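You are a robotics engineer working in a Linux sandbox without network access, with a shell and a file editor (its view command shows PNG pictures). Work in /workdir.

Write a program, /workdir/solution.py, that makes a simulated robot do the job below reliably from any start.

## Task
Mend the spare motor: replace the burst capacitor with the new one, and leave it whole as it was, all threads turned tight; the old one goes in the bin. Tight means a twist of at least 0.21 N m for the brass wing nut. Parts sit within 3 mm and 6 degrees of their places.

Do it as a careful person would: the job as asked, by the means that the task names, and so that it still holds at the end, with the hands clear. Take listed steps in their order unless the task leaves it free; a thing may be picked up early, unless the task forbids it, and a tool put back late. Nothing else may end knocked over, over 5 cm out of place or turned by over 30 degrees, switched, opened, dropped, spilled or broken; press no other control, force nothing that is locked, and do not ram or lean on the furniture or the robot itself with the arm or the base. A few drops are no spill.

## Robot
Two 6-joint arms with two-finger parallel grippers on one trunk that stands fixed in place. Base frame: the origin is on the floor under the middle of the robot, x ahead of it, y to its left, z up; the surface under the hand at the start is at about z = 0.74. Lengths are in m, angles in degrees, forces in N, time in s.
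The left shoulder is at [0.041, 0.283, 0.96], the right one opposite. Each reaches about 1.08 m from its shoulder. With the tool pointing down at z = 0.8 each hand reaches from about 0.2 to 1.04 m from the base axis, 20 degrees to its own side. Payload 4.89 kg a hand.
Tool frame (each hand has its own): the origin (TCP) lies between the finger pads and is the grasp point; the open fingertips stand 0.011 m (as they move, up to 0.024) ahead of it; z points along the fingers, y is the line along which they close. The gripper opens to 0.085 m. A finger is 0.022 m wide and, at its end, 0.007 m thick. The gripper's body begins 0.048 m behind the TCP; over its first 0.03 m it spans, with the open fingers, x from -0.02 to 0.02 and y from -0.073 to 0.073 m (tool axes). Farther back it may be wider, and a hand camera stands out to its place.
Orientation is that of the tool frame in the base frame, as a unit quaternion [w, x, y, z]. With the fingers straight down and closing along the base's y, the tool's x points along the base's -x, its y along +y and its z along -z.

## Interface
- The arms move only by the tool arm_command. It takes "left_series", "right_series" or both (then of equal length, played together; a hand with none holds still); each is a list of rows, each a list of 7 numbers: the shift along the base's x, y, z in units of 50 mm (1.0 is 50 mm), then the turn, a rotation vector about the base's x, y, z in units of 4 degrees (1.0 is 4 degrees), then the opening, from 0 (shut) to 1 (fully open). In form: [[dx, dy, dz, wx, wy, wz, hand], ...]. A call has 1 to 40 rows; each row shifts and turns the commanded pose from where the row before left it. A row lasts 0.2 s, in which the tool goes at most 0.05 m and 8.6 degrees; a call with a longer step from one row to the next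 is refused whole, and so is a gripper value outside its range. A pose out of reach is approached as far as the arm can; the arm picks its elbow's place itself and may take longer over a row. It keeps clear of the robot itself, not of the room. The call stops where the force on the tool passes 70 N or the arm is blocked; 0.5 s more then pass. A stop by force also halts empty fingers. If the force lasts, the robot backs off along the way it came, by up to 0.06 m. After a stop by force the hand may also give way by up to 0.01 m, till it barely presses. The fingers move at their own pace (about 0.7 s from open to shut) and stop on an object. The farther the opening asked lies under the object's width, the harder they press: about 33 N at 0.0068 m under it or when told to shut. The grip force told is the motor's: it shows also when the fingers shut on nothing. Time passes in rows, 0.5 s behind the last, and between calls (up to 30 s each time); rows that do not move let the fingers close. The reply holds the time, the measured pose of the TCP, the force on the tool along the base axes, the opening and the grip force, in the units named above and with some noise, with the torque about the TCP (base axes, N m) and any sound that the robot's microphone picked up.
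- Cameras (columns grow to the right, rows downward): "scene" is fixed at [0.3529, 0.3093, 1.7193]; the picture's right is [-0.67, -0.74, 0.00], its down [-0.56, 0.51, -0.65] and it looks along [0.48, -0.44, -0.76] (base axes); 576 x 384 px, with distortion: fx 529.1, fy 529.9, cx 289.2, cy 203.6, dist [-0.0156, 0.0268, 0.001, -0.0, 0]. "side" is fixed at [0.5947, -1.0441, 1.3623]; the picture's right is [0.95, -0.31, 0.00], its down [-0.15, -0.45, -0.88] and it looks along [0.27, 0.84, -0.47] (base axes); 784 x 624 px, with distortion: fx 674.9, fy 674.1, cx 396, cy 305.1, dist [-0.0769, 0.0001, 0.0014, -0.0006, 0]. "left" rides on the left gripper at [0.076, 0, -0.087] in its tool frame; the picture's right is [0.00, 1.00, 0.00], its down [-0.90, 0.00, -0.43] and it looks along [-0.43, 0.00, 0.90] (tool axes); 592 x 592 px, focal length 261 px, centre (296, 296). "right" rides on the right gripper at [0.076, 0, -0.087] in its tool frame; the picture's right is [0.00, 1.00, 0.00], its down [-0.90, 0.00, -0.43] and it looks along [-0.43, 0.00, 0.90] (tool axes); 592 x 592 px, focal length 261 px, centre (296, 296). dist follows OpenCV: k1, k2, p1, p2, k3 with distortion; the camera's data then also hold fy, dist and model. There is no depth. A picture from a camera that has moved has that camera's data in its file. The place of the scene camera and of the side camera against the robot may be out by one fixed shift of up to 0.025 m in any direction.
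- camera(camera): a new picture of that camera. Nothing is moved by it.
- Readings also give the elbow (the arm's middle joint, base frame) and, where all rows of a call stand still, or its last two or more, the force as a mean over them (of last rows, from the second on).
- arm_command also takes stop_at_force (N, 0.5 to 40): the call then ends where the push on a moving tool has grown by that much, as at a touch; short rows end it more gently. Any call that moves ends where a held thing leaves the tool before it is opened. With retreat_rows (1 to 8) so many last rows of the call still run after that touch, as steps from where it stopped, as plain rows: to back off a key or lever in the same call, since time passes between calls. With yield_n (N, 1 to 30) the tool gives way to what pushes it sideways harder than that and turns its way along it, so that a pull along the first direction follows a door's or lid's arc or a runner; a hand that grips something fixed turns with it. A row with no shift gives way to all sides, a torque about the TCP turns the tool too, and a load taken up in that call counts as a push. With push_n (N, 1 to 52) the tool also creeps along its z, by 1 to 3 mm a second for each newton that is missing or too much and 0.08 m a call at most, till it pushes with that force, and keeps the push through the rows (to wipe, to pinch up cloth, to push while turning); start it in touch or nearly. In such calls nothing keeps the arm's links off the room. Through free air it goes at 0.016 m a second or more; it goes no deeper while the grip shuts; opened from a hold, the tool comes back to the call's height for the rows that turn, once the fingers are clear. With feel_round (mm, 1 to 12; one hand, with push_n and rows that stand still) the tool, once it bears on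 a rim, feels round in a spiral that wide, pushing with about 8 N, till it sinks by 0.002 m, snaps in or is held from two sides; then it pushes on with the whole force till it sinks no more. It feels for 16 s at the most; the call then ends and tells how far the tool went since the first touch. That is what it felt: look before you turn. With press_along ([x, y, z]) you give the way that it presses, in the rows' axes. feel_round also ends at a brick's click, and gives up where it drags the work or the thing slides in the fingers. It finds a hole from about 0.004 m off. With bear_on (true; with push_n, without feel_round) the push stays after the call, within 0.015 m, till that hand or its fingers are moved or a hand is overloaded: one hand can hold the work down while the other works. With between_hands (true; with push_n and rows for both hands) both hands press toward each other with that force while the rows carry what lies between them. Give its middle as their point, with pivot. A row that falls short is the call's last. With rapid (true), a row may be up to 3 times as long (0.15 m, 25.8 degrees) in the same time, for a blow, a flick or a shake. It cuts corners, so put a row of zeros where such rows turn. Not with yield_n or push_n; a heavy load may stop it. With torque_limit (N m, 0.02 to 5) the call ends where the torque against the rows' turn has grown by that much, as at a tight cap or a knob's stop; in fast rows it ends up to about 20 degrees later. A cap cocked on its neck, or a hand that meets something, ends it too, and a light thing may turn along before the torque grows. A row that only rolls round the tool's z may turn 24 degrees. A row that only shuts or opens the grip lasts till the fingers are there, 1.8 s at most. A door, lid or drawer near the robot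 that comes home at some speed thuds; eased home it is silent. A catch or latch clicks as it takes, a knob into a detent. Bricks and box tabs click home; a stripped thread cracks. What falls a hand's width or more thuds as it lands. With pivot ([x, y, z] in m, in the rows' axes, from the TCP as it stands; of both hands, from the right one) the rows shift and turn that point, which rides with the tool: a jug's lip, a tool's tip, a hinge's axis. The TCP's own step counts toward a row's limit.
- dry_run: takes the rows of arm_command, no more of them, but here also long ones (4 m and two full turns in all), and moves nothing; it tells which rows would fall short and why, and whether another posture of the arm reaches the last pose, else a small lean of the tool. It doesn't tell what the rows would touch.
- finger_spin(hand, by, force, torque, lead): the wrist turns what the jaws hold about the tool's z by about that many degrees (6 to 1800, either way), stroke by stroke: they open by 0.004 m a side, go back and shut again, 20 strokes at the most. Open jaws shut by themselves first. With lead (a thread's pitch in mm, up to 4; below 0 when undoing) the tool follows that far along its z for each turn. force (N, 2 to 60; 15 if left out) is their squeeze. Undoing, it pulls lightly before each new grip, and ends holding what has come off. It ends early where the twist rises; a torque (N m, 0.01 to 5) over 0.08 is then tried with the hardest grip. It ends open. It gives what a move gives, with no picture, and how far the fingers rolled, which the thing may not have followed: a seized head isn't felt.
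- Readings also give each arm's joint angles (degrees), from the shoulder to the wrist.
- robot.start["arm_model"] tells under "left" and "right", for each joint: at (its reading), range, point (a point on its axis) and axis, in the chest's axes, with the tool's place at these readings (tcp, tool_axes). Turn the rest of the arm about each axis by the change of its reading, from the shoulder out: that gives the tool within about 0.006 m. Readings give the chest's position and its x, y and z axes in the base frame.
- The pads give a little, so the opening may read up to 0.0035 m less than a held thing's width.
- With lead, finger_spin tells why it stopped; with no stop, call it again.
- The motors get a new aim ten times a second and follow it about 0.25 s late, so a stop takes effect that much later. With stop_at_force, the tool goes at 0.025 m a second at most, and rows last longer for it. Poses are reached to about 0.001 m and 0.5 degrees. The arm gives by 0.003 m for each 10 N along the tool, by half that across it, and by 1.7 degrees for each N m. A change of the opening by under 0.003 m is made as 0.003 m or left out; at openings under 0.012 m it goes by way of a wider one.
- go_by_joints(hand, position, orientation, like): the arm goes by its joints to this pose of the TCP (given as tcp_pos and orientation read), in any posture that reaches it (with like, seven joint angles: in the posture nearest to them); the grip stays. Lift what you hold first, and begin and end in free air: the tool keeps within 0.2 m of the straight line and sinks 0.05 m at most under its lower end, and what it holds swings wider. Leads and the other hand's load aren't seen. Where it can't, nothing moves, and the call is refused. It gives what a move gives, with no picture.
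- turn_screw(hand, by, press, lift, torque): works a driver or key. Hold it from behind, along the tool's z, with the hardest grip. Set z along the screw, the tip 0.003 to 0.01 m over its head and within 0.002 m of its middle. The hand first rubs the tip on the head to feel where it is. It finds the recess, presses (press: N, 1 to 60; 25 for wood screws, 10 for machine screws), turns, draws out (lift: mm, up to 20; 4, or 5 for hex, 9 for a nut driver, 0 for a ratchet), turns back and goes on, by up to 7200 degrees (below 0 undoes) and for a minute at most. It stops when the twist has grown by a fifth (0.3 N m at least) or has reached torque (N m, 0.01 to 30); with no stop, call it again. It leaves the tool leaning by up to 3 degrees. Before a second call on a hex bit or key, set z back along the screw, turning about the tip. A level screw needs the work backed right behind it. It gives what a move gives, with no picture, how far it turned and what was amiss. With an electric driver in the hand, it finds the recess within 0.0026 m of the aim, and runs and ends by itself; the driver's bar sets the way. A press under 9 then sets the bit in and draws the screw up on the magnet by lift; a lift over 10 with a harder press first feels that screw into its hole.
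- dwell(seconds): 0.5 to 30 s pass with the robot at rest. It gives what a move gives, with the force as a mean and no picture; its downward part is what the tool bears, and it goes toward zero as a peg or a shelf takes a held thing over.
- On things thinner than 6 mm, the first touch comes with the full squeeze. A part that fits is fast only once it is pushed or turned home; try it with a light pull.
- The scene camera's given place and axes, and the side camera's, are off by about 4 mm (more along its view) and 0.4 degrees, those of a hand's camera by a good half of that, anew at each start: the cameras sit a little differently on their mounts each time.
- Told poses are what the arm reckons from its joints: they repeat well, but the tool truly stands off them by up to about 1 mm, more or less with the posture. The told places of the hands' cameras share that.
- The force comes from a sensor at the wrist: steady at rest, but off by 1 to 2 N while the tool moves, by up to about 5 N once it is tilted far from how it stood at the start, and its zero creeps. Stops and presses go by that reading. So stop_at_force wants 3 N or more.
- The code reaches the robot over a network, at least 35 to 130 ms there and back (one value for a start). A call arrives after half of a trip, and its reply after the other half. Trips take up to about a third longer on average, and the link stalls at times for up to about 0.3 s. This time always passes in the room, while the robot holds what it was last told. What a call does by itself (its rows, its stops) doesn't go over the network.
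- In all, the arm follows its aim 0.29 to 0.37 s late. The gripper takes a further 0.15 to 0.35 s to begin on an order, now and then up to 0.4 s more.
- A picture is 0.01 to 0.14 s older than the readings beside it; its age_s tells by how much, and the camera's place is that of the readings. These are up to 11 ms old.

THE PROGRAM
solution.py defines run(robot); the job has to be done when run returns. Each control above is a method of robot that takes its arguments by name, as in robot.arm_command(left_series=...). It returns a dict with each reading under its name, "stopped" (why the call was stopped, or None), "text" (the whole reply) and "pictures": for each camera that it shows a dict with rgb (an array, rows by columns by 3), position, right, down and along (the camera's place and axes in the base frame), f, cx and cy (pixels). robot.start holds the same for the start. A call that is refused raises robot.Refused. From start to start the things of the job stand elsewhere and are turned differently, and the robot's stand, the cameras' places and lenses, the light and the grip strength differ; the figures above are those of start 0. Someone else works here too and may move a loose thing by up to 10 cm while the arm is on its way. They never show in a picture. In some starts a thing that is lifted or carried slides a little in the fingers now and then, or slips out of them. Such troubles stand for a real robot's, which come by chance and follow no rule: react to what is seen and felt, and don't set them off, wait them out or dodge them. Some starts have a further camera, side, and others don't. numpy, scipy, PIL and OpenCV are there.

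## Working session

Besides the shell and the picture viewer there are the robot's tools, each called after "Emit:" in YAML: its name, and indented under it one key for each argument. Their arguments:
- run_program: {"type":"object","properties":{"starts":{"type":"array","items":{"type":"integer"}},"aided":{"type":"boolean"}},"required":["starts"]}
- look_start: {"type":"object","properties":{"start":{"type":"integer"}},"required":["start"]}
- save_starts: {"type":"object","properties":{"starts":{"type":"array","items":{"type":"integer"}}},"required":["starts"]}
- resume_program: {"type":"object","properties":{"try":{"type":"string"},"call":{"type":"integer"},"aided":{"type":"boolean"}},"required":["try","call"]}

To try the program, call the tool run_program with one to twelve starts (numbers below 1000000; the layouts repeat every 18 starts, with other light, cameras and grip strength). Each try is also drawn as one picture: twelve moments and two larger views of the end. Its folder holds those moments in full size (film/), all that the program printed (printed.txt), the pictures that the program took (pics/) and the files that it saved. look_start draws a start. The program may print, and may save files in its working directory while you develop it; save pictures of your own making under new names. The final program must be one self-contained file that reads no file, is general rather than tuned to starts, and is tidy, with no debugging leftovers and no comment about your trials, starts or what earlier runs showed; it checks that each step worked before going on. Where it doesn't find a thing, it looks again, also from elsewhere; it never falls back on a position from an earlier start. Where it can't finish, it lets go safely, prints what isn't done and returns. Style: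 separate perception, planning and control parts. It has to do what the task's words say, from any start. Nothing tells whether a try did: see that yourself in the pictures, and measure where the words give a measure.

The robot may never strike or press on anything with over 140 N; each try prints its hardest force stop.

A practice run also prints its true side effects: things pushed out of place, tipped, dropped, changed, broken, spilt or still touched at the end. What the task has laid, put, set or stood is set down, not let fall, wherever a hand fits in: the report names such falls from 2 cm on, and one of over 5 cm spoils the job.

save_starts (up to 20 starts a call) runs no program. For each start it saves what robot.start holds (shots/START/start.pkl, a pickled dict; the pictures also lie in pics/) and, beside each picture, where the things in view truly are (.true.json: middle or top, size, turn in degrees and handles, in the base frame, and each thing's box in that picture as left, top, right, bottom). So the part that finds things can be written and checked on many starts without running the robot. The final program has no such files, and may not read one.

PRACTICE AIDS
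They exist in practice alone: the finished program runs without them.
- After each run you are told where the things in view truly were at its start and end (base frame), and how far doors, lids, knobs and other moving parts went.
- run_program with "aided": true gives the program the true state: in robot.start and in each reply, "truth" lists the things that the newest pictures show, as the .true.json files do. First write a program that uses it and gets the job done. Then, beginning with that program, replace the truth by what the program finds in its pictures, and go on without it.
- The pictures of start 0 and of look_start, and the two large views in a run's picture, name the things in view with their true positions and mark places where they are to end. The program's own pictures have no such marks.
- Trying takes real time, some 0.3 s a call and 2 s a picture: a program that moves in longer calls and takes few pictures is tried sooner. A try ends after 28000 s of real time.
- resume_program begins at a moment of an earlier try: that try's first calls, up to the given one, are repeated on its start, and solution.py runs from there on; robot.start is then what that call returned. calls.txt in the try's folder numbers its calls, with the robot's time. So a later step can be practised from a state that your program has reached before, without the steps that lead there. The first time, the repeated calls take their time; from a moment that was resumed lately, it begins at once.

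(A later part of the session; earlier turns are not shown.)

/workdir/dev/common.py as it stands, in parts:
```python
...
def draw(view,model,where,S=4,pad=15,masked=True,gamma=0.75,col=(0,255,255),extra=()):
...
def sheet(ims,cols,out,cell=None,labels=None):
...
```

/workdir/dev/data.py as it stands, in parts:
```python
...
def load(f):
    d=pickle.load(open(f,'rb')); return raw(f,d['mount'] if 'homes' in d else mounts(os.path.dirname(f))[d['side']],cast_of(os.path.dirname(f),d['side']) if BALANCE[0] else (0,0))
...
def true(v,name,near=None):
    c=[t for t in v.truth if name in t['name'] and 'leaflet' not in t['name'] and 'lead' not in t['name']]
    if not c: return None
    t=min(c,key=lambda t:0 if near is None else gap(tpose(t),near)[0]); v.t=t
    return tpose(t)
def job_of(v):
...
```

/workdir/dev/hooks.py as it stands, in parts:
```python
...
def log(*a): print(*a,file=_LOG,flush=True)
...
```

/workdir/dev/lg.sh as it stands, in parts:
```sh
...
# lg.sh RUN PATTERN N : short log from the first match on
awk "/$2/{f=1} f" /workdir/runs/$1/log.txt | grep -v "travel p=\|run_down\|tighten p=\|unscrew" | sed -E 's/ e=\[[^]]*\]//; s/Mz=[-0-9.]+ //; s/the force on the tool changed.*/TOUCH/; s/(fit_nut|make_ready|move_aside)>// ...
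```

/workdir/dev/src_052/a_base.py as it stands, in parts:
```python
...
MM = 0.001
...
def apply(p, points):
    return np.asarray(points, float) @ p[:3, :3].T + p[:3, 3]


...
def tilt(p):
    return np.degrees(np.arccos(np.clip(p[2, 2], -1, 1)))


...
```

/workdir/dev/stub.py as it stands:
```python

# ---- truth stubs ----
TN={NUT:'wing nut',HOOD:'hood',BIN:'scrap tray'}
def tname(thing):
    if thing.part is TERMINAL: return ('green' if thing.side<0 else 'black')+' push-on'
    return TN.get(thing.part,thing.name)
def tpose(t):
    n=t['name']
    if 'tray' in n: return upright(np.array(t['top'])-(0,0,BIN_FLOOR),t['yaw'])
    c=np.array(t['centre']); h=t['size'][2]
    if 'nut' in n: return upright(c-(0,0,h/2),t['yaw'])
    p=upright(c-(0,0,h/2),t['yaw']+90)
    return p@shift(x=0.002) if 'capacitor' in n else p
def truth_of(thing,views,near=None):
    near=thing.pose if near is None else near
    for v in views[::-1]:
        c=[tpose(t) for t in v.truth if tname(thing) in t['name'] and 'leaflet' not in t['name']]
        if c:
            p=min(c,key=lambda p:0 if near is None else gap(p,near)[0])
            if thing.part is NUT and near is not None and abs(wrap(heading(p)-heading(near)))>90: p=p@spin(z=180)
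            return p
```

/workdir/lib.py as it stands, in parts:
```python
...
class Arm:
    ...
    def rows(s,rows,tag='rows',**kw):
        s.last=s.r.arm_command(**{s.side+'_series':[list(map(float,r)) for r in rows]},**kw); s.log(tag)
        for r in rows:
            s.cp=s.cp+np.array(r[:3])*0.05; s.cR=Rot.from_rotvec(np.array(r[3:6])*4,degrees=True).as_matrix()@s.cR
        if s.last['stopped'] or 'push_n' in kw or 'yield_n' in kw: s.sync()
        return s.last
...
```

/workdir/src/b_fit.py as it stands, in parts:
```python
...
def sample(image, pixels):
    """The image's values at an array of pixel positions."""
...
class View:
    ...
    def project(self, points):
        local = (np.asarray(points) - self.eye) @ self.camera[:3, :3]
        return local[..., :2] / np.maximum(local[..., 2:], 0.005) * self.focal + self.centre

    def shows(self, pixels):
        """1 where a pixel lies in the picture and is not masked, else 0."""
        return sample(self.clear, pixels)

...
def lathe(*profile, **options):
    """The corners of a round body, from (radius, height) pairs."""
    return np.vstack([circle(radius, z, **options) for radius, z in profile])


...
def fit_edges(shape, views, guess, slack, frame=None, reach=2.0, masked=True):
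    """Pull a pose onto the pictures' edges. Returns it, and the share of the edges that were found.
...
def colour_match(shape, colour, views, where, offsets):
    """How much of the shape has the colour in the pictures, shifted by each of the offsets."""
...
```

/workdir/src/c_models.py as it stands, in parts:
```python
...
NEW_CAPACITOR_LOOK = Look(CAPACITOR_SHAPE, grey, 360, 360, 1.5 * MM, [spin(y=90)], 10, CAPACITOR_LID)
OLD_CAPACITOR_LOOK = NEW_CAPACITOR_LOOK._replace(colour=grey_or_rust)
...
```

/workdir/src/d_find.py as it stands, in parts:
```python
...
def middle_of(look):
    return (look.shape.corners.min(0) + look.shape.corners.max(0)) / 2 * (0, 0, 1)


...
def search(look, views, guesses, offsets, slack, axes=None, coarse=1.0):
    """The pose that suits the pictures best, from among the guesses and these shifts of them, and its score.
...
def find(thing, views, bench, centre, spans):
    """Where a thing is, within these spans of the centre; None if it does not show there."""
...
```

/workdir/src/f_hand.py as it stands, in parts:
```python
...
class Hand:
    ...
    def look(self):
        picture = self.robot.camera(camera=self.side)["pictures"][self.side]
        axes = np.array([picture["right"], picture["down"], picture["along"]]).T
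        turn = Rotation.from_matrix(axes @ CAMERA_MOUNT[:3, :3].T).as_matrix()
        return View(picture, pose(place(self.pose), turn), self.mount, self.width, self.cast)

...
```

View /workdir/v/a.png

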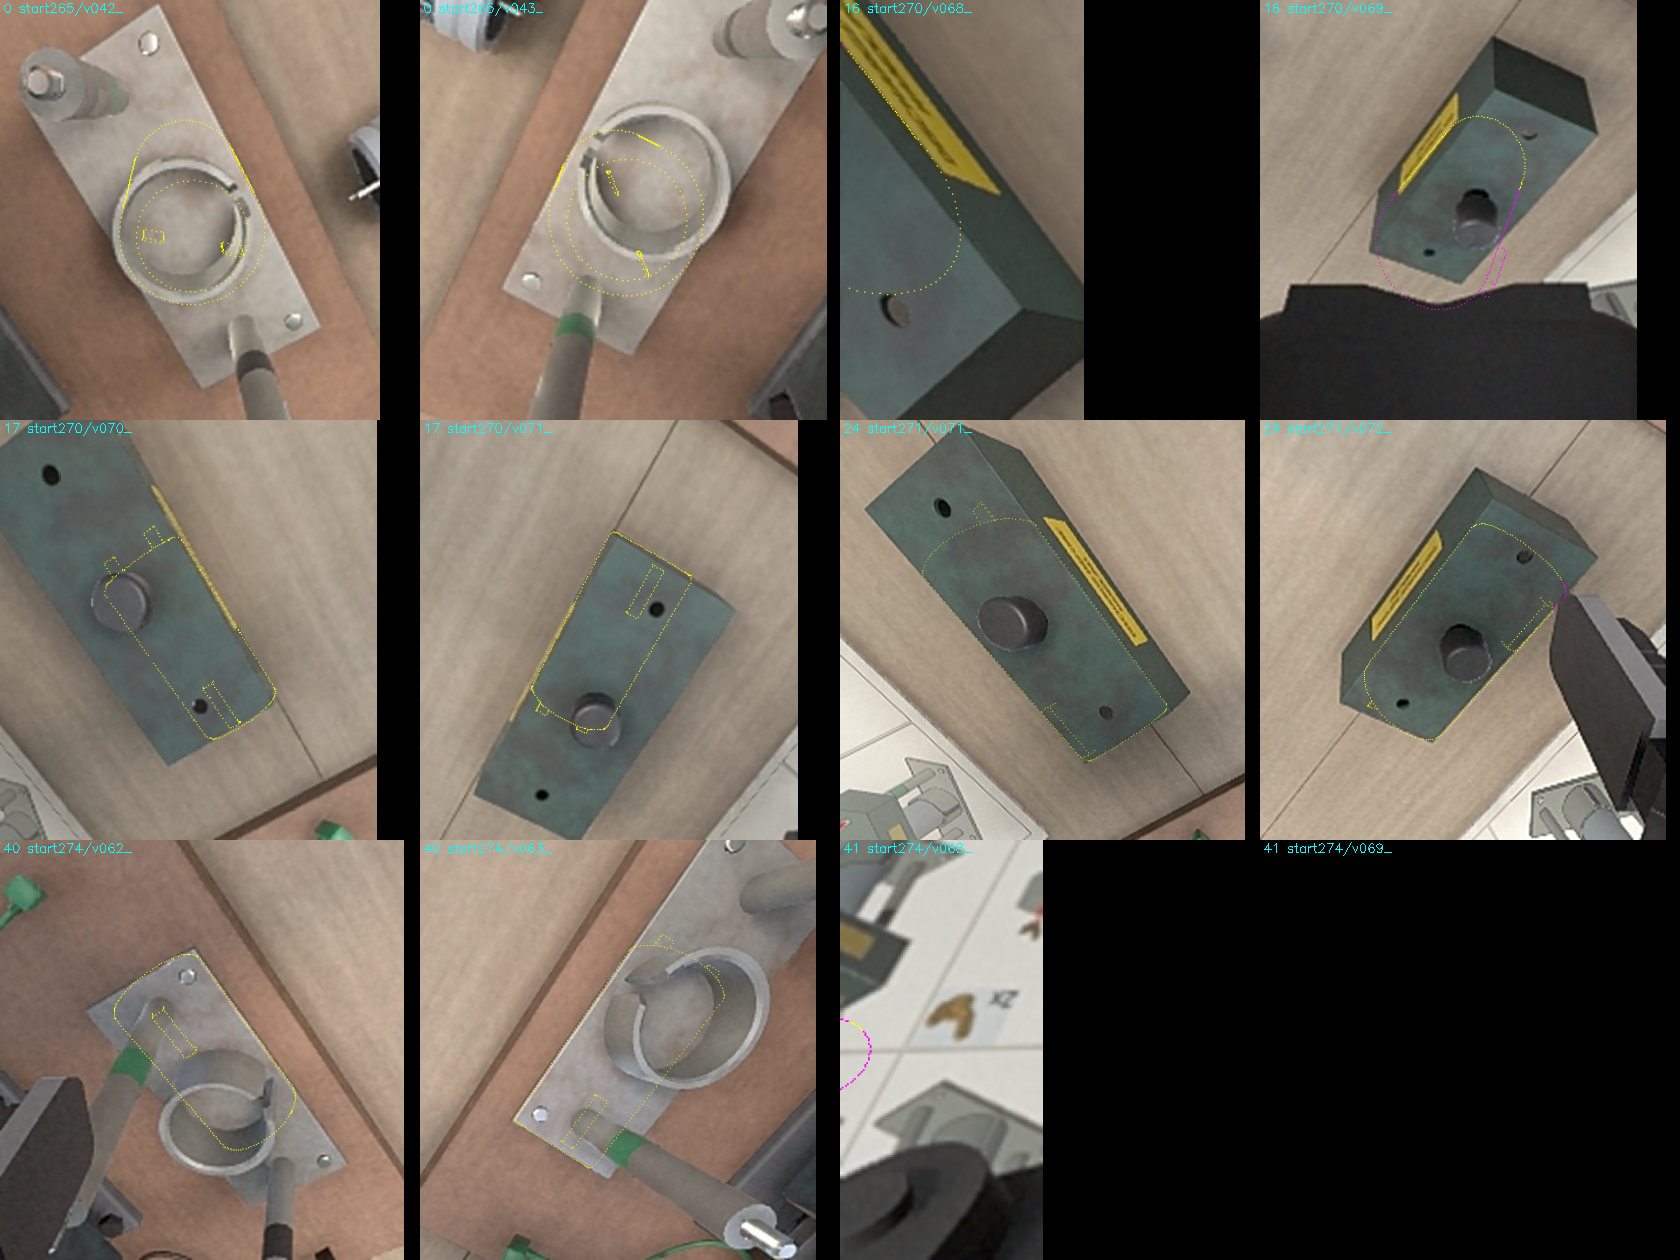

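```bash
cd /workdir && cat > dev/t63.py <<'EOF'
# colour statistics of true and false capacitor finds in the logs
exec(open('/workdir/dev/data.py').read())
import re
out=[]
for f in sorted(glob.glob('/workdir/runs/05[0-7]*/log.txt')):
    run=os.path.dirname(f); lines=open(f).read().split('\n'); looks=[]; seen=0
    for l in lines:
        if l.startswith('  LOOK'): looks.append(l.split()[1])
        m=re.match(r'  find (\w+) capacitor \(([0-9.]+), [0-9.]+\) \[([^]]*)\] y(\S+) t(\d+) \[([0-9.]+).*ERR \[([^]]*)\]',l)
        if not m: continue
        err=np.linalg.norm(np.array(m.group(7).split(),float)); tl=int(m.group(5)); p=np.array(m.group(3).split(),float)/1000; yaw=float(m.group(4))
        if tl<3 and err<10 and np.random.rand()>0.15: continue
        out.append((run,looks[-4:] if m.group(2)=='0.3' else looks[-2:],m.group(1),float(m.group(2)),p,yaw,tl,float(m.group(6)),err))
pickle.dump(out,open('/workdir/dev/capfinds.pk','wb')); print(len(out),sum(o[-1]>25 for o in out))
EOF
python dev/t63.py
cat > dev/t64.py <<'EOF'
import os; os.environ['OMP_NUM_THREADS']='1'; os.environ['OPENBLAS_NUM_THREADS']='1'
exec(open('/workdir/dev/data.py').read()); cv2.setNumThreads(1)
from multiprocessing import Pool
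C=[c for c in pickle.load(open('/workdir/dev/capfinds.pk','rb')) if c[3]<0.1]
def one(c):
    run,looks,name,sp,p,yaw,tl,sc,err=c
    vs=[load(f'{run}/v{n}.pkl') for n in looks]; j=job_of(vs[0]); th=j.by[name+' capacitor']
    if j.thing is not th: return None
    top=apply(th.pose,middle_of(th.look))+(0,0,0.4*th.part.blocks[0].high[2])
    w=find(th,vs,j.bench,top,(sp,sp))
    if w is None: return None
    t=true(vs[-1],name+' capacitor'); 
    e=None if t is None else np.linalg.norm(apply(w,(0,0,0.049))-np.array(vs[-1].t['centre']))*1000
    return c,w,e
if __name__=='__main__':
    with Pool(2) as p: R=[r for r in p.map(one,C,1) if r]
    pickle.dump(R,open('/workdir/dev/capposes.pk','wb')); print(len(R))
EOF
time python dev/t64.py
```

```text
253 93
176
real	4m21.196s
user	8m29.110s
sys	0m2.892s
```

```bash
cd /workdir && cat > dev/t65.py <<'EOF'
exec(open('/workdir/dev/data.py').read())
R=pickle.load(open('/workdir/dev/capposes.pk','rb')); rows=[]
for c,w,e in R:
    run,looks,name=c[:3]
    if e is None: continue
    vs=[load(f'{run}/v{n}.pkl') for n in looks]; look=NEW_CAPACITOR_LOOK if name=='new' else OLD_CAPACITOR_LOOK
    sh=fit_edges(look.shape,vs,w,(1e-5,0,0,0,0,0),reach=0.8)[1]; cm=colour_match(look.shape,look.colour,vs,w,np.zeros((1,3)))[0]
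    per=[fit_edges(look.shape,[v],w,(1e-5,0,0,0,0,0),reach=0.8)[1] for v in vs]
    rb=[];rpb=[];lv=[]
    for v in vs:
        px=v.project(apply(w,lathe((15,8),(15,25),(15,45),(15,65),(15,80),sides=8)*MM)); ok=v.shows(px)>0.9
        rb+=list(sample(v.red-v.blue,px)[ok]); rpb+=list(sample(v.red+v.blue,px)[ok]); lv+=list(sample(v.level,px)[ok])
    rows.append((e>20,name,run[14:26],looks[-1][:3],round(tilt(w)),round(e),sh*cm,sh,cm,min(per),np.median(rb),np.median(rpb),np.median(lv),np.std(lv)))
rows.sort(key=lambda r:(r[0],r[1],r[6]))
last=None;n=0
for r in rows:
    k=r[:2]; n=n+1 if k==last else 0; last=k
    if (not r[0] and n<22) or (r[0] and (n%2==0)): print('FALSE' if r[0] else 'true ',*r[1:6],' '.join(f'{x:.2f}' for x in r[6:]))
T=np.array([r[6:] for r in rows if not r[0] and r[1]=='new']); print('true new pct',np.percentile(T,[0,5,50,95,100],axis=0))
T=np.array([r[6:] for r in rows if not r[0] and r[1]!='new']); print('true old pct',np.percentile(T,[0,5,50,95,100],axis=0))
EOF
python dev/t65.py
```

```text
true  burst 057_start273 053 112 17 0.34 0.39 0.86 0.38 0.03 -0.06 5.48 0.29
true  burst 054_start246 035 0 4 0.39 0.46 0.85 0.43 0.10 -0.00 4.26 0.41
true  burst 052_start232 051 105 16 0.41 0.47 0.87 0.42 0.08 -0.06 5.37 0.60
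true  burst 050_start4 044 67 16 0.42 0.43 0.97 0.43 0.02 -0.07 5.02 0.64
true  burst 056_start257 035 0 4 0.42 0.58 0.72 0.56 0.10 0.00 4.30 0.40
true  burst 057_start267 047 0 2 0.43 0.54 0.81 0.50 0.06 0.01 4.34 0.39
true  burst 053_start243 043 91 2 0.43 0.45 0.97 0.43 -0.06 -0.08 5.24 0.44
true  burst 057_start271 047 0 2 0.44 0.52 0.85 0.48 0.07 0.01 4.24 0.41
true  burst 054_start248 060 1 3 0.45 0.54 0.83 0.50 0.09 0.00 4.51 0.39
true  burst 050_start4 042 54 2 0.45 0.48 0.95 0.45 0.02 -0.08 4.95 0.59
true  burst 057_start272 047 0 3 0.45 0.51 0.89 0.48 0.05 0.02 4.09 0.41
true  burst 052_start235 050 91 9 0.46 0.53 0.87 0.51 0.02 -0.07 5.10 0.46
true  burst 053_start243 051 89 11 0.47 0.54 0.88 0.51 0.00 -0.07 5.29 0.46
true  burst 050_start4 049 55 3 0.48 0.50 0.95 0.45 0.02 -0.07 4.99 0.53
true  burst 057_start272 037 92 2 0.48 0.51 0.95 0.47 -0.03 -0.08 5.31 0.43
true  burst 052_start234 042 5 4 0.49 0.59 0.83 0.56 0.08 0.01 4.19 0.40
true  burst 057_start267 055 90 10 0.49 0.54 0.91 0.48 0.14 -0.03 5.55 0.34
true  burst 053_start243 039 89 2 0.49 0.52 0.95 0.47 -0.06 -0.07 5.26 0.42
true  burst 052_start234 045 9 8 0.49 0.54 0.91 0.46 0.09 0.00 4.28 0.39
true  burst 050_start0 049 55 2 0.50 0.53 0.93 0.50 0.06 -0.05 5.17 0.50
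true  burst 052_start235 054 90 10 0.50 0.56 0.88 0.55 0.03 -0.07 4.99 0.48
true  burst 053_start240 046 0 3 0.50 0.58 0.86 0.53 0.10 -0.00 4.48 0.39
true  new 052_start237 084 57 2 0.47 0.47 1.00 0.46 -0.11 -0.01 5.23 0.38
true  new 052_start237 069 57 2 0.47 0.47 1.00 0.46 -0.12 -0.01 5.22 0.38
true  new 052_start237 079 57 2 0.47 0.47 1.00 0.47 -0.11 -0.01 5.22 0.33
true  new 052_start237 074 57 2 0.47 0.47 1.00 0.47 -0.11 -0.01 5.30 0.35
true  new 053_start243 065 0 2 0.50 0.50 1.00 0.47 0.03 -0.00 4.09 0.50
true  new 053_start243 079 86 10 0.50 0.50 1.00 0.49 -0.12 -0.02 5.14 0.09
true  new 054_start247 050 91 9 0.51 0.51 1.00 0.44 -0.12 -0.01 5.21 0.31
true  new 052_start236 089 7 9 0.51 0.52 0.98 0.50 0.08 0.00 4.11 0.53
true  new 054_start247 037 0 2 0.53 0.54 0.99 0.54 0.04 0.00 4.23 0.50
true  new 054_start247 045 91 2 0.54 0.54 1.00 0.53 -0.13 -0.02 5.19 0.27
true  new 056_start258 037 0 3 0.54 0.54 1.00 0.50 0.04 0.00 4.09 0.51
true  new 053_start239 015 0 2 0.54 0.56 0.98 0.54 0.04 0.00 4.32 0.49
true  new 054_start255 015 0 2 0.55 0.55 0.99 0.53 0.00 -0.00 4.15 0.49
true  new 052_start236 100 23 2 0.55 0.55 1.00 0.51 -0.02 0.01 4.25 0.45
true  new 054_start245 015 0 3 0.56 0.58 0.98 0.57 0.10 -0.02 4.29 0.53
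true  new 052_start230 015 0 3 0.58 0.58 1.00 0.57 0.05 0.01 4.32 0.50
true  new 052_start236 118 15 2 0.58 0.59 0.98 0.56 0.07 0.00 4.19 0.41
true  new 054_start245 045 89 11 0.58 0.58 1.00 0.57 -0.05 -0.03 5.38 0.23
true  new 053_start238 047 89 11 0.58 0.58 1.00 0.56 -0.12 -0.01 5.33 0.35
true  new 053_start238 060 88 2 0.58 0.58 1.00 0.52 -0.12 -0.02 5.27 0.33
true  new 052_start233 047 0 2 0.59 0.59 1.00 0.57 0.06 0.00 4.28 0.47
true  new 052_start234 066 90 3 0.59 0.59 1.00 0.56 -0.16 -0.02 5.00 0.12
FALSE burst 057_start269 044 90 65 0.34 0.39 0.87 0.37 0.79 0.40 4.13 0.75
FALSE burst 050_start2 048 90 476 0.49 0.49 1.00 0.44 -0.13 -0.01 5.25 0.20
FALSE burst 050_start2 096 88 279 0.50 0.50 1.00 0.50 -0.12 -0.01 5.27 0.19
FALSE burst 050_start2 104 90 279 0.51 0.51 1.00 0.49 -0.12 -0.01 5.24 0.18
FALSE burst 050_start2 070 85 280 0.52 0.52 1.00 0.47 -0.12 -0.01 5.27 0.21
FALSE burst 050_start2 085 87 280 0.52 0.52 1.00 0.50 -0.12 -0.01 5.24 0.19
FALSE burst 050_start2 101 91 279 0.53 0.53 1.00 0.50 -0.12 -0.01 5.28 0.18
FALSE new 057_start270 141 91 186 0.27 0.27 1.00 0.23 0.04 -0.13 4.36 0.18
FALSE new 057_start270 071 88 184 0.28 0.28 1.00 0.24 -0.02 -0.19 4.43 0.17
FALSE new 057_start271 074 94 844 0.29 0.29 0.99 0.26 0.00 -0.17 4.56 0.17
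FALSE new 052_start232 160 93 861 0.30 0.30 1.00 0.27 0.03 -0.19 4.61 0.18
FALSE new 057_start271 142 91 845 0.31 0.31 0.99 0.26 0.00 -0.16 4.52 0.23
FALSE new 057_start268 061 18 33 0.33 0.34 0.97 0.30 -0.09 -0.02 5.17 0.20
FALSE new 052_start232 138 87 877 0.33 0.34 1.00 0.31 0.03 -0.19 4.52 0.22
FALSE new 052_start232 082 87 877 0.35 0.35 0.99 0.30 0.03 -0.19 4.57 0.24
FALSE new 057_start265 043 6 121 0.35 0.36 0.97 0.31 0.10 -0.02 4.96 0.19
FALSE new 057_start265 067 24 120 0.35 0.35 0.99 0.34 0.09 -0.03 4.92 0.20
FALSE new 057_start274 124 17 806 0.36 0.39 0.92 0.30 0.12 -0.03 4.90 0.21
FALSE new 057_start267 095 18 131 0.36 0.36 0.99 0.21 0.10 -0.03 5.02 0.21
FALSE new 057_start265 062 15 118 0.36 0.37 0.98 0.27 0.10 -0.03 4.84 0.19
FALSE new 057_start265 072 1 118 0.37 0.37 0.99 0.30 0.09 -0.03 4.90 0.20
FALSE new 057_start267 085 17 132 0.37 0.37 1.00 0.21 0.10 -0.03 5.09 0.21
FALSE new 057_start265 057 17 125 0.37 0.39 0.97 0.27 0.10 -0.02 4.77 0.20
FALSE new 057_start267 100 18 127 0.38 0.39 0.98 0.26 0.10 -0.03 5.06 0.15
FALSE new 057_start265 052 15 124 0.38 0.39 0.97 0.29 0.10 -0.02 4.86 0.15
FALSE new 057_start273 098 17 154 0.38 0.41 0.95 0.29 0.11 -0.02 4.96 0.20
FALSE new 057_start273 113 17 159 0.39 0.40 0.98 0.29 0.11 -0.03 5.04 0.18
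FALSE new 057_start271 176 89 841 0.40 0.40 0.99 0.31 -0.00 -0.17 4.51 0.23
FALSE new 057_start271 125 89 841 0.40 0.40 1.00 0.31 -0.00 -0.16 4.52 0.25
FALSE new 057_start273 103 16 162 0.41 0.42 0.97 0.35 0.11 -0.03 4.98 0.20
FALSE new 050_start2 060 90 464 0.43 0.55 0.79 0.49 -0.03 -0.07 5.31 0.49
true new pct [[ 0.47  0.47  0.98  0.44 -0.16 -0.03  4.06  0.09]
 [ 0.47  0.47  0.98  0.46 -0.14 -0.02  4.1   0.12]
 [ 0.6   0.61  1.    0.59 -0.03 -0.01  4.68  0.41]
 [ 0.75  0.75  1.    0.72  0.08  0.01  5.32  0.53]
 [ 0.8   0.8   1.    0.79  0.1   0.01  5.38  0.54]]
true old pct [[ 0.34  0.39  0.72  0.38 -0.06 -0.1   4.05  0.29]
 [ 0.42  0.46  0.81  0.43 -0.06 -0.09  4.09  0.34]
 [ 0.54  0.59  0.91  0.57  0.06 -0.06  5.04  0.43]
 [ 0.67  0.71  0.96  0.68  0.11  0.01  5.48  0.59]
 [ 0.68  0.72  0.97  0.69  0.14  0.02  5.55  0.64]]
```

```bash
cd /workdir && cat src/f_hand.py; grep -n "TROUBLE the right hand was stopped" runs/057_start269/log.txt | cut -c1-20; awk '/state 48/{f=1} f' runs/057_start269/log.txt | awk '/STEP 8/{n++} n<2' | sed -E 's/the force on the tool changed.*/TOUCH/' | cut -c1-230 | head -30
```

```text
# ======================================================================================
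# Control: one hand
# ======================================================================================

class Hand:
    """Moves one arm and keeps its latest readings."""

    def __init__(self, robot, side):
        self.robot, self.side = robot, side
        self.reach = Reach(robot.start, side)
        self.reading = robot.start
        self.aim = self.pose
        self.opening = FULL_OPENING
        self.mount, self.cast = CAMERA_MOUNT, np.zeros(2)
        self.load = None
        self.heard = []
        self.has_bumped = False

    @property
    def pose(self):
        w, x, y, z = self.reading[self.side + "_orientation"]
        return pose(self.reading[self.side + "_tcp_pos"], Rotation.from_quat([x, y, z, w]).as_matrix())

    @property
    def width(self):
        return self.reading[self.side + "_width"]

    @property
    def twist(self):
        return self.reading[self.side + "_moment"][2]

    @property
    def is_empty(self):
        """Whether the jaws have shut on nothing."""
        return self.width < MM

    def holds(self, part):
        return -3 * MM < self.width - part.width < 2 * MM

    def carry(self, thing, grip):
        self.load = Load(thing, grip)
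        thing.pose = self.pose @ grip

    def tool_for(self, where):
        """The hand's pose that puts its load there."""
        return where @ inverse(self.load.grip)

    def look(self):
        picture = self.robot.camera(camera=self.side)["pictures"][self.side]
        axes = np.array([picture["right"], picture["down"], picture["along"]]).T
        turn = Rotation.from_matrix(axes @ CAMERA_MOUNT[:3, :3].T).as_matrix()
        return View(picture, pose(place(self.pose), turn), self.mount, self.width, self.cast)

    def play(self, steps, rest=0, **options):
        """Run through steps, one a row, then stand for some rows. Returns why it stopped, if it did.

        A step is a pose for the hand or an opening for the jaws.
        """
        steps = list(steps) + [None] * rest
        for start in range(0, len(steps), 40):
            stopped = self._command(steps[start:start + 40], **options)
            has_slipped = "left the tool" in (stopped or "")
            if has_slipped:
                self._command([None] * 4)
            if self.load:
                self.carry(*self.load)
                if has_slipped or self.is_empty:
                    raise Trouble(f"the {self.load.thing.name} slipped out of the fingers")
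            if stopped:
                return stopped
        return None

    def _command(self, steps, **options):
        rows = [self._row(step) for step in steps]
        self.reading = self.robot.arm_command(**{self.side + "_series": rows}, **options)
        self.heard += [text[6:].strip() for text in self.reading["text"].split("\n") if text.startswith("heard:")]
        stopped = self.reading["stopped"]
        self.has_bumped |= "passed its limit" in (stopped or "")
        if stopped or "push_n" in options:
            self.aim = self.pose
        elif gap(self.pose, self.aim)[0] > 0.03:
            self.aim, stopped = self.pose, "stopped short of its aim"
        return stopped

    def _row(self, step):
        before = self.aim
        if isinstance(step, np.ndarray):
            self.aim = step
        elif step is not None:
            self.opening = step
        turn = Rotation.from_matrix(self.aim[:3, :3] @ before[:3, :3].T).as_rotvec(degrees=True)
        way = (place(self.aim) - place(before)) / 0.05
        return [float(value) for value in (*way, *turn / 4, self.opening / FULL_OPENING)]

    def move(self, *stops, stride=0.012, last_stride=None, rest=2, **options):
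        """Go through some poses, by stride a row; last_stride is for the way to the last of them."""
        poses = [self.aim]
        for stop in stops:
            poses += self.reach.between(poses[-1], stop, last_stride if last_stride and stop is stops[-1] else stride, 8)
        return self.play(poses[1:], rest, **options)

    def go(self, *stops, **options):
        """As move, where nothing should stop the hand and its load should stay as it is."""
        width, stopped = self.width, self.move(*stops, **options)
        if stopped:
            raise Trouble(f"the {self.side} hand was {stopped}")
        if self.load and self.width < width - 3 * MM:
            raise Trouble(f"the {self.load.thing.name} slid in the fingers")

    def creep(self, target, force=8.0):
        """Go gently to a pose close to other things, and take out what is left of the way."""
        self.go(target, stride=5 * MM, stop_at_force=force)
        for _ in range(2):
            distance, angle = gap(self.pose, target)
            if distance < 0.7 * MM and angle < 0.5:
                break
            self.aim = self.pose
            self.go(target)

    def lower(self, depth, force=4.0):
        """Go straight down until something is touched; tells whether it was."""
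        return bool(self.move(raised(self.aim, -depth), stride=3 * MM, rest=0, stop_at_force=force))

    def back_off(self):
        self.aim = self.pose
        self.go(backed_off(self.aim, 0.012), self.reach.eased(backed_off(self.aim, 0.04)), stop_at_force=25)

    def comes_free(self):
        """Whether the load follows a light pull; if it does not, the hand goes back."""
        level = self.pose[2, 3]
        self.move(raised(self.aim, 3 * MM))
        if self.pose[2, 3] - level > 2 * MM:
            return True
        self.play([raised(self.aim, -3 * MM)])
        return False

    def rolled(self, angle, rate=22.5, pitch=0.0):
        """The steps of a turn about the load's axis, counter-clockwise as seen from above."""
        count = int(np.ceil(abs(angle) / rate))
        axis = shift(*place(self.load.grip)[:2])
        return [raised(self.aim @ axis @ spin(z=-done) @ inverse(axis), done * pitch / 360)
                for done in np.arange(1, count + 1) * angle / count]

    def press(self, force, feel=None):
        """Push straight down; with feel, search that far around for the way in."""
        options = {"feel_round": feel / MM} if feel else {}
        return self.play([], 3 if feel else 10, push_n=force, press_along=[0, 0, -1], **options)

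    def set_jaws(self, opening):
        self.play([opening], 1)


386:  TROUBLE the ri
401:  TROUBLE the ri
416:  TROUBLE the ri
431:  TROUBLE the ri
446:  TROUBLE the ri
STEP 8 seat the new capacitor call 328 state 48
868 r seat_new>make_ready>examine>examine>views_of>travel p=[ 802.9 -109.9  896. ] e=[-0.   0.1  0.2] yaw=60.1 lean=[-0.3  0.1] F=[0.3, -0.2, 0.8] Mz=-0.02 w=85.1   
  LOOK 066_r_seat_new-examine new capacitor [([0.786, -0.137, 0.761], -152.0, 90)]
873 r seat_new>make_ready>examine>examine>views_of>travel p=[ 803.4 -164.5  895.5] e=[ 0.5 -0.3 -0.3] yaw=-59.9 lean=[0.2 0. ] F=[0.1, 0.2, 0.9] Mz=-0.02 w=85.1   
  LOOK 067_r_seat_new-examine new capacitor [([0.786, -0.137, 0.761], -152.0, 90)]
  find new capacitor (0.015, 0.015) [ 769.  -102.3  762.6] y-50.1 t90 [0.66, 0.66, 0.15, 0.15] 0.9s ERR [ 4.5 -6.3  2.7] 11.9
876 r seat_new>make_ready>examine>examine>tell_sides_apart>views_of>travel p=[ 773.4 -110.6  863.5] e=[ 0.2 -0.4 -0.1] yaw=-62.4 lean=[0.2 0. ] F=[0.2, 0.2, 0.9] Mz=-0.01 w=85.1   
  LOOK 068_r_seat_new-tell_sides_apart new capacitor [([0.786, -0.137, 0.761], -152.0, 90)]
890 r seat_new>make_ready>move_aside>carry_off>grip>travel p=[768.2 -99.5 816.2] e=[0.6 0.  0.1] yaw=117.8 lean=[-26.6 -13.8] F=[0.1, 0.2, 1.5] Mz=-0.03 w=62.4   
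  LOOK 069_r_seat_new-grip new capacitor [([0.786, -0.137, 0.761], -152.0, 90)]
  adjusted new capacitor [ 809.9 -180.   763.3] y105.5 t90 [0.57] 0.1s ERR [0.5 1.4 2.7] 167.5
891 r seat_new>make_ready>move_aside>carry_off>grip p=[ 773.6 -110.3  794.3] e=[ 0.3  0.1 -0.1] yaw=117.8 lean=[-26.6 -13.8] F=[0.2, 0.0, 1.7] Mz=-0.03 w=62.4   
893 r seat_new>make_ready>move_aside>carry_off>grip>creep p=[ 778.1 -117.2  781.4] e=[0. 0. 0.] yaw=117.8 lean=[-26.6 -13.8] F=[-1.0, -0.4, 3.2] Mz=0.03 w=62.4   TOUCH
  TROUBLE the right hand was stopped in row 6 (right hand): TOUCH
896 r recover>back_off p=[ 777.7 -117.   821. ] e=[-0.4  0.2 -0.4] yaw=117.8 lean=[-26.6 -13.8] F=[-0.3, -0.4, 0.6] Mz=0.0 w=62.4   
```

```bash
cd /workdir && grep -n -B3 "find burst capacitor (0.015, 0.015) None \[0.29, 0.29, 0.28" runs/057_start267/log.txt | cut -c1-150; grep "cast" runs/057_start267/log.txt; cat > dev/t66.py <<'EOF'
exec(open('/workdir/dev/data.py').read())
import re
# weakest in-bin checks over all runs
rows=[]
for f in sorted(glob.glob('/workdir/runs/05[4-7]*/log.txt')):
    lines=open(f).read().split('\n'); looks=[]; after=False
    for l in lines:
        if l.startswith('  LOOK'): looks.append(l.split()[1])
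        if 'find bin (0.12' in l: after=True
        elif after and l.startswith('  find burst'):
            after=False; s=re.search(r'\[(0\.[0-9]+)[],]',l.split(')')[1].split(' t')[-1] if 'None' not in l else l.split('None')[1])
            rows.append((float(s.group(1)),os.path.dirname(f),looks[-2:]))
rows.sort(); print([r[0] for r in rows])
ims=[];L=[]
for s,run,looks in rows[:4]:
    vs=[load(f'{run}/v{n}.pkl') for n in looks]; w=true(vs[0],'burst'); look=OLD_CAPACITOR_LOOK
    w,sh=fit_edges(look.shape,vs,w,(2*MM,2*MM,MM,0,0,5)); print(run,looks,s,sh,colour_match(look.shape,look.colour,vs,w,np.zeros((1,3))))
    for v in vs: ims.append(draw(v,look.shape,w,S=3,pad=25)); L.append(v.name[4:18])
sheet(ims,4,'a',cell=(420,420),labels=L)
EOF
python dev/t66.py
```

```text
404-  LOOK 070_l_scrap_old-examine burst capacitor [([0.874, 0.293, 0.793], -169.0, 0)]
405-994 l scrap_old>examine>examine>views_of>travel p=[889.8 264.3 925.6] e=[-0.6  0.1  0.1] yaw=-59.7 lean=[0.1 0.1] F=[-0.7, -0.1, 0.5] Mz=0.01 w=85
406-  LOOK 071_l_scrap_old-examine burst capacitor [([0.874, 0.293, 0.793], -169.0, 0)]
407:  find burst capacitor (0.015, 0.015) None [0.29, 0.29, 0.28, 0.28] 1.1s 
  cast [-0.071  0.075]
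  cast [-0.062  0.058]
[0.29, 0.35, 0.37, 0.39, 0.39, 0.4, 0.42, 0.42, 0.42, 0.45, 0.45, 0.49, 0.5, 0.53, 0.54, 0.55, 0.55, 0.56, 0.56, 0.57, 0.57, 0.59, 0.59, 0.59, 0.6, 0.6, 0.6, 0.61, 0.64, 0.66, 0.67]
/workdir/runs/057_start267 ['070_l_scrap_old-examine', '071_l_scrap_old-examine'] 0.29 0.6653531206769135 [0.74]
/workdir/runs/054_start250 ['034_l_scrap_old-examine', '035_l_scrap_old-examine'] 0.35 0.45612051237697415 [0.81]
/workdir/runs/054_start252 ['034_l_scrap_old-examine', '035_l_scrap_old-examine'] 0.37 0.6854473681908677 [0.82]
/workdir/runs/054_start246 ['034_l_scrap_old-examine', '035_l_scrap_old-examine'] 0.39 0.5729877389062187 [0.78]
```

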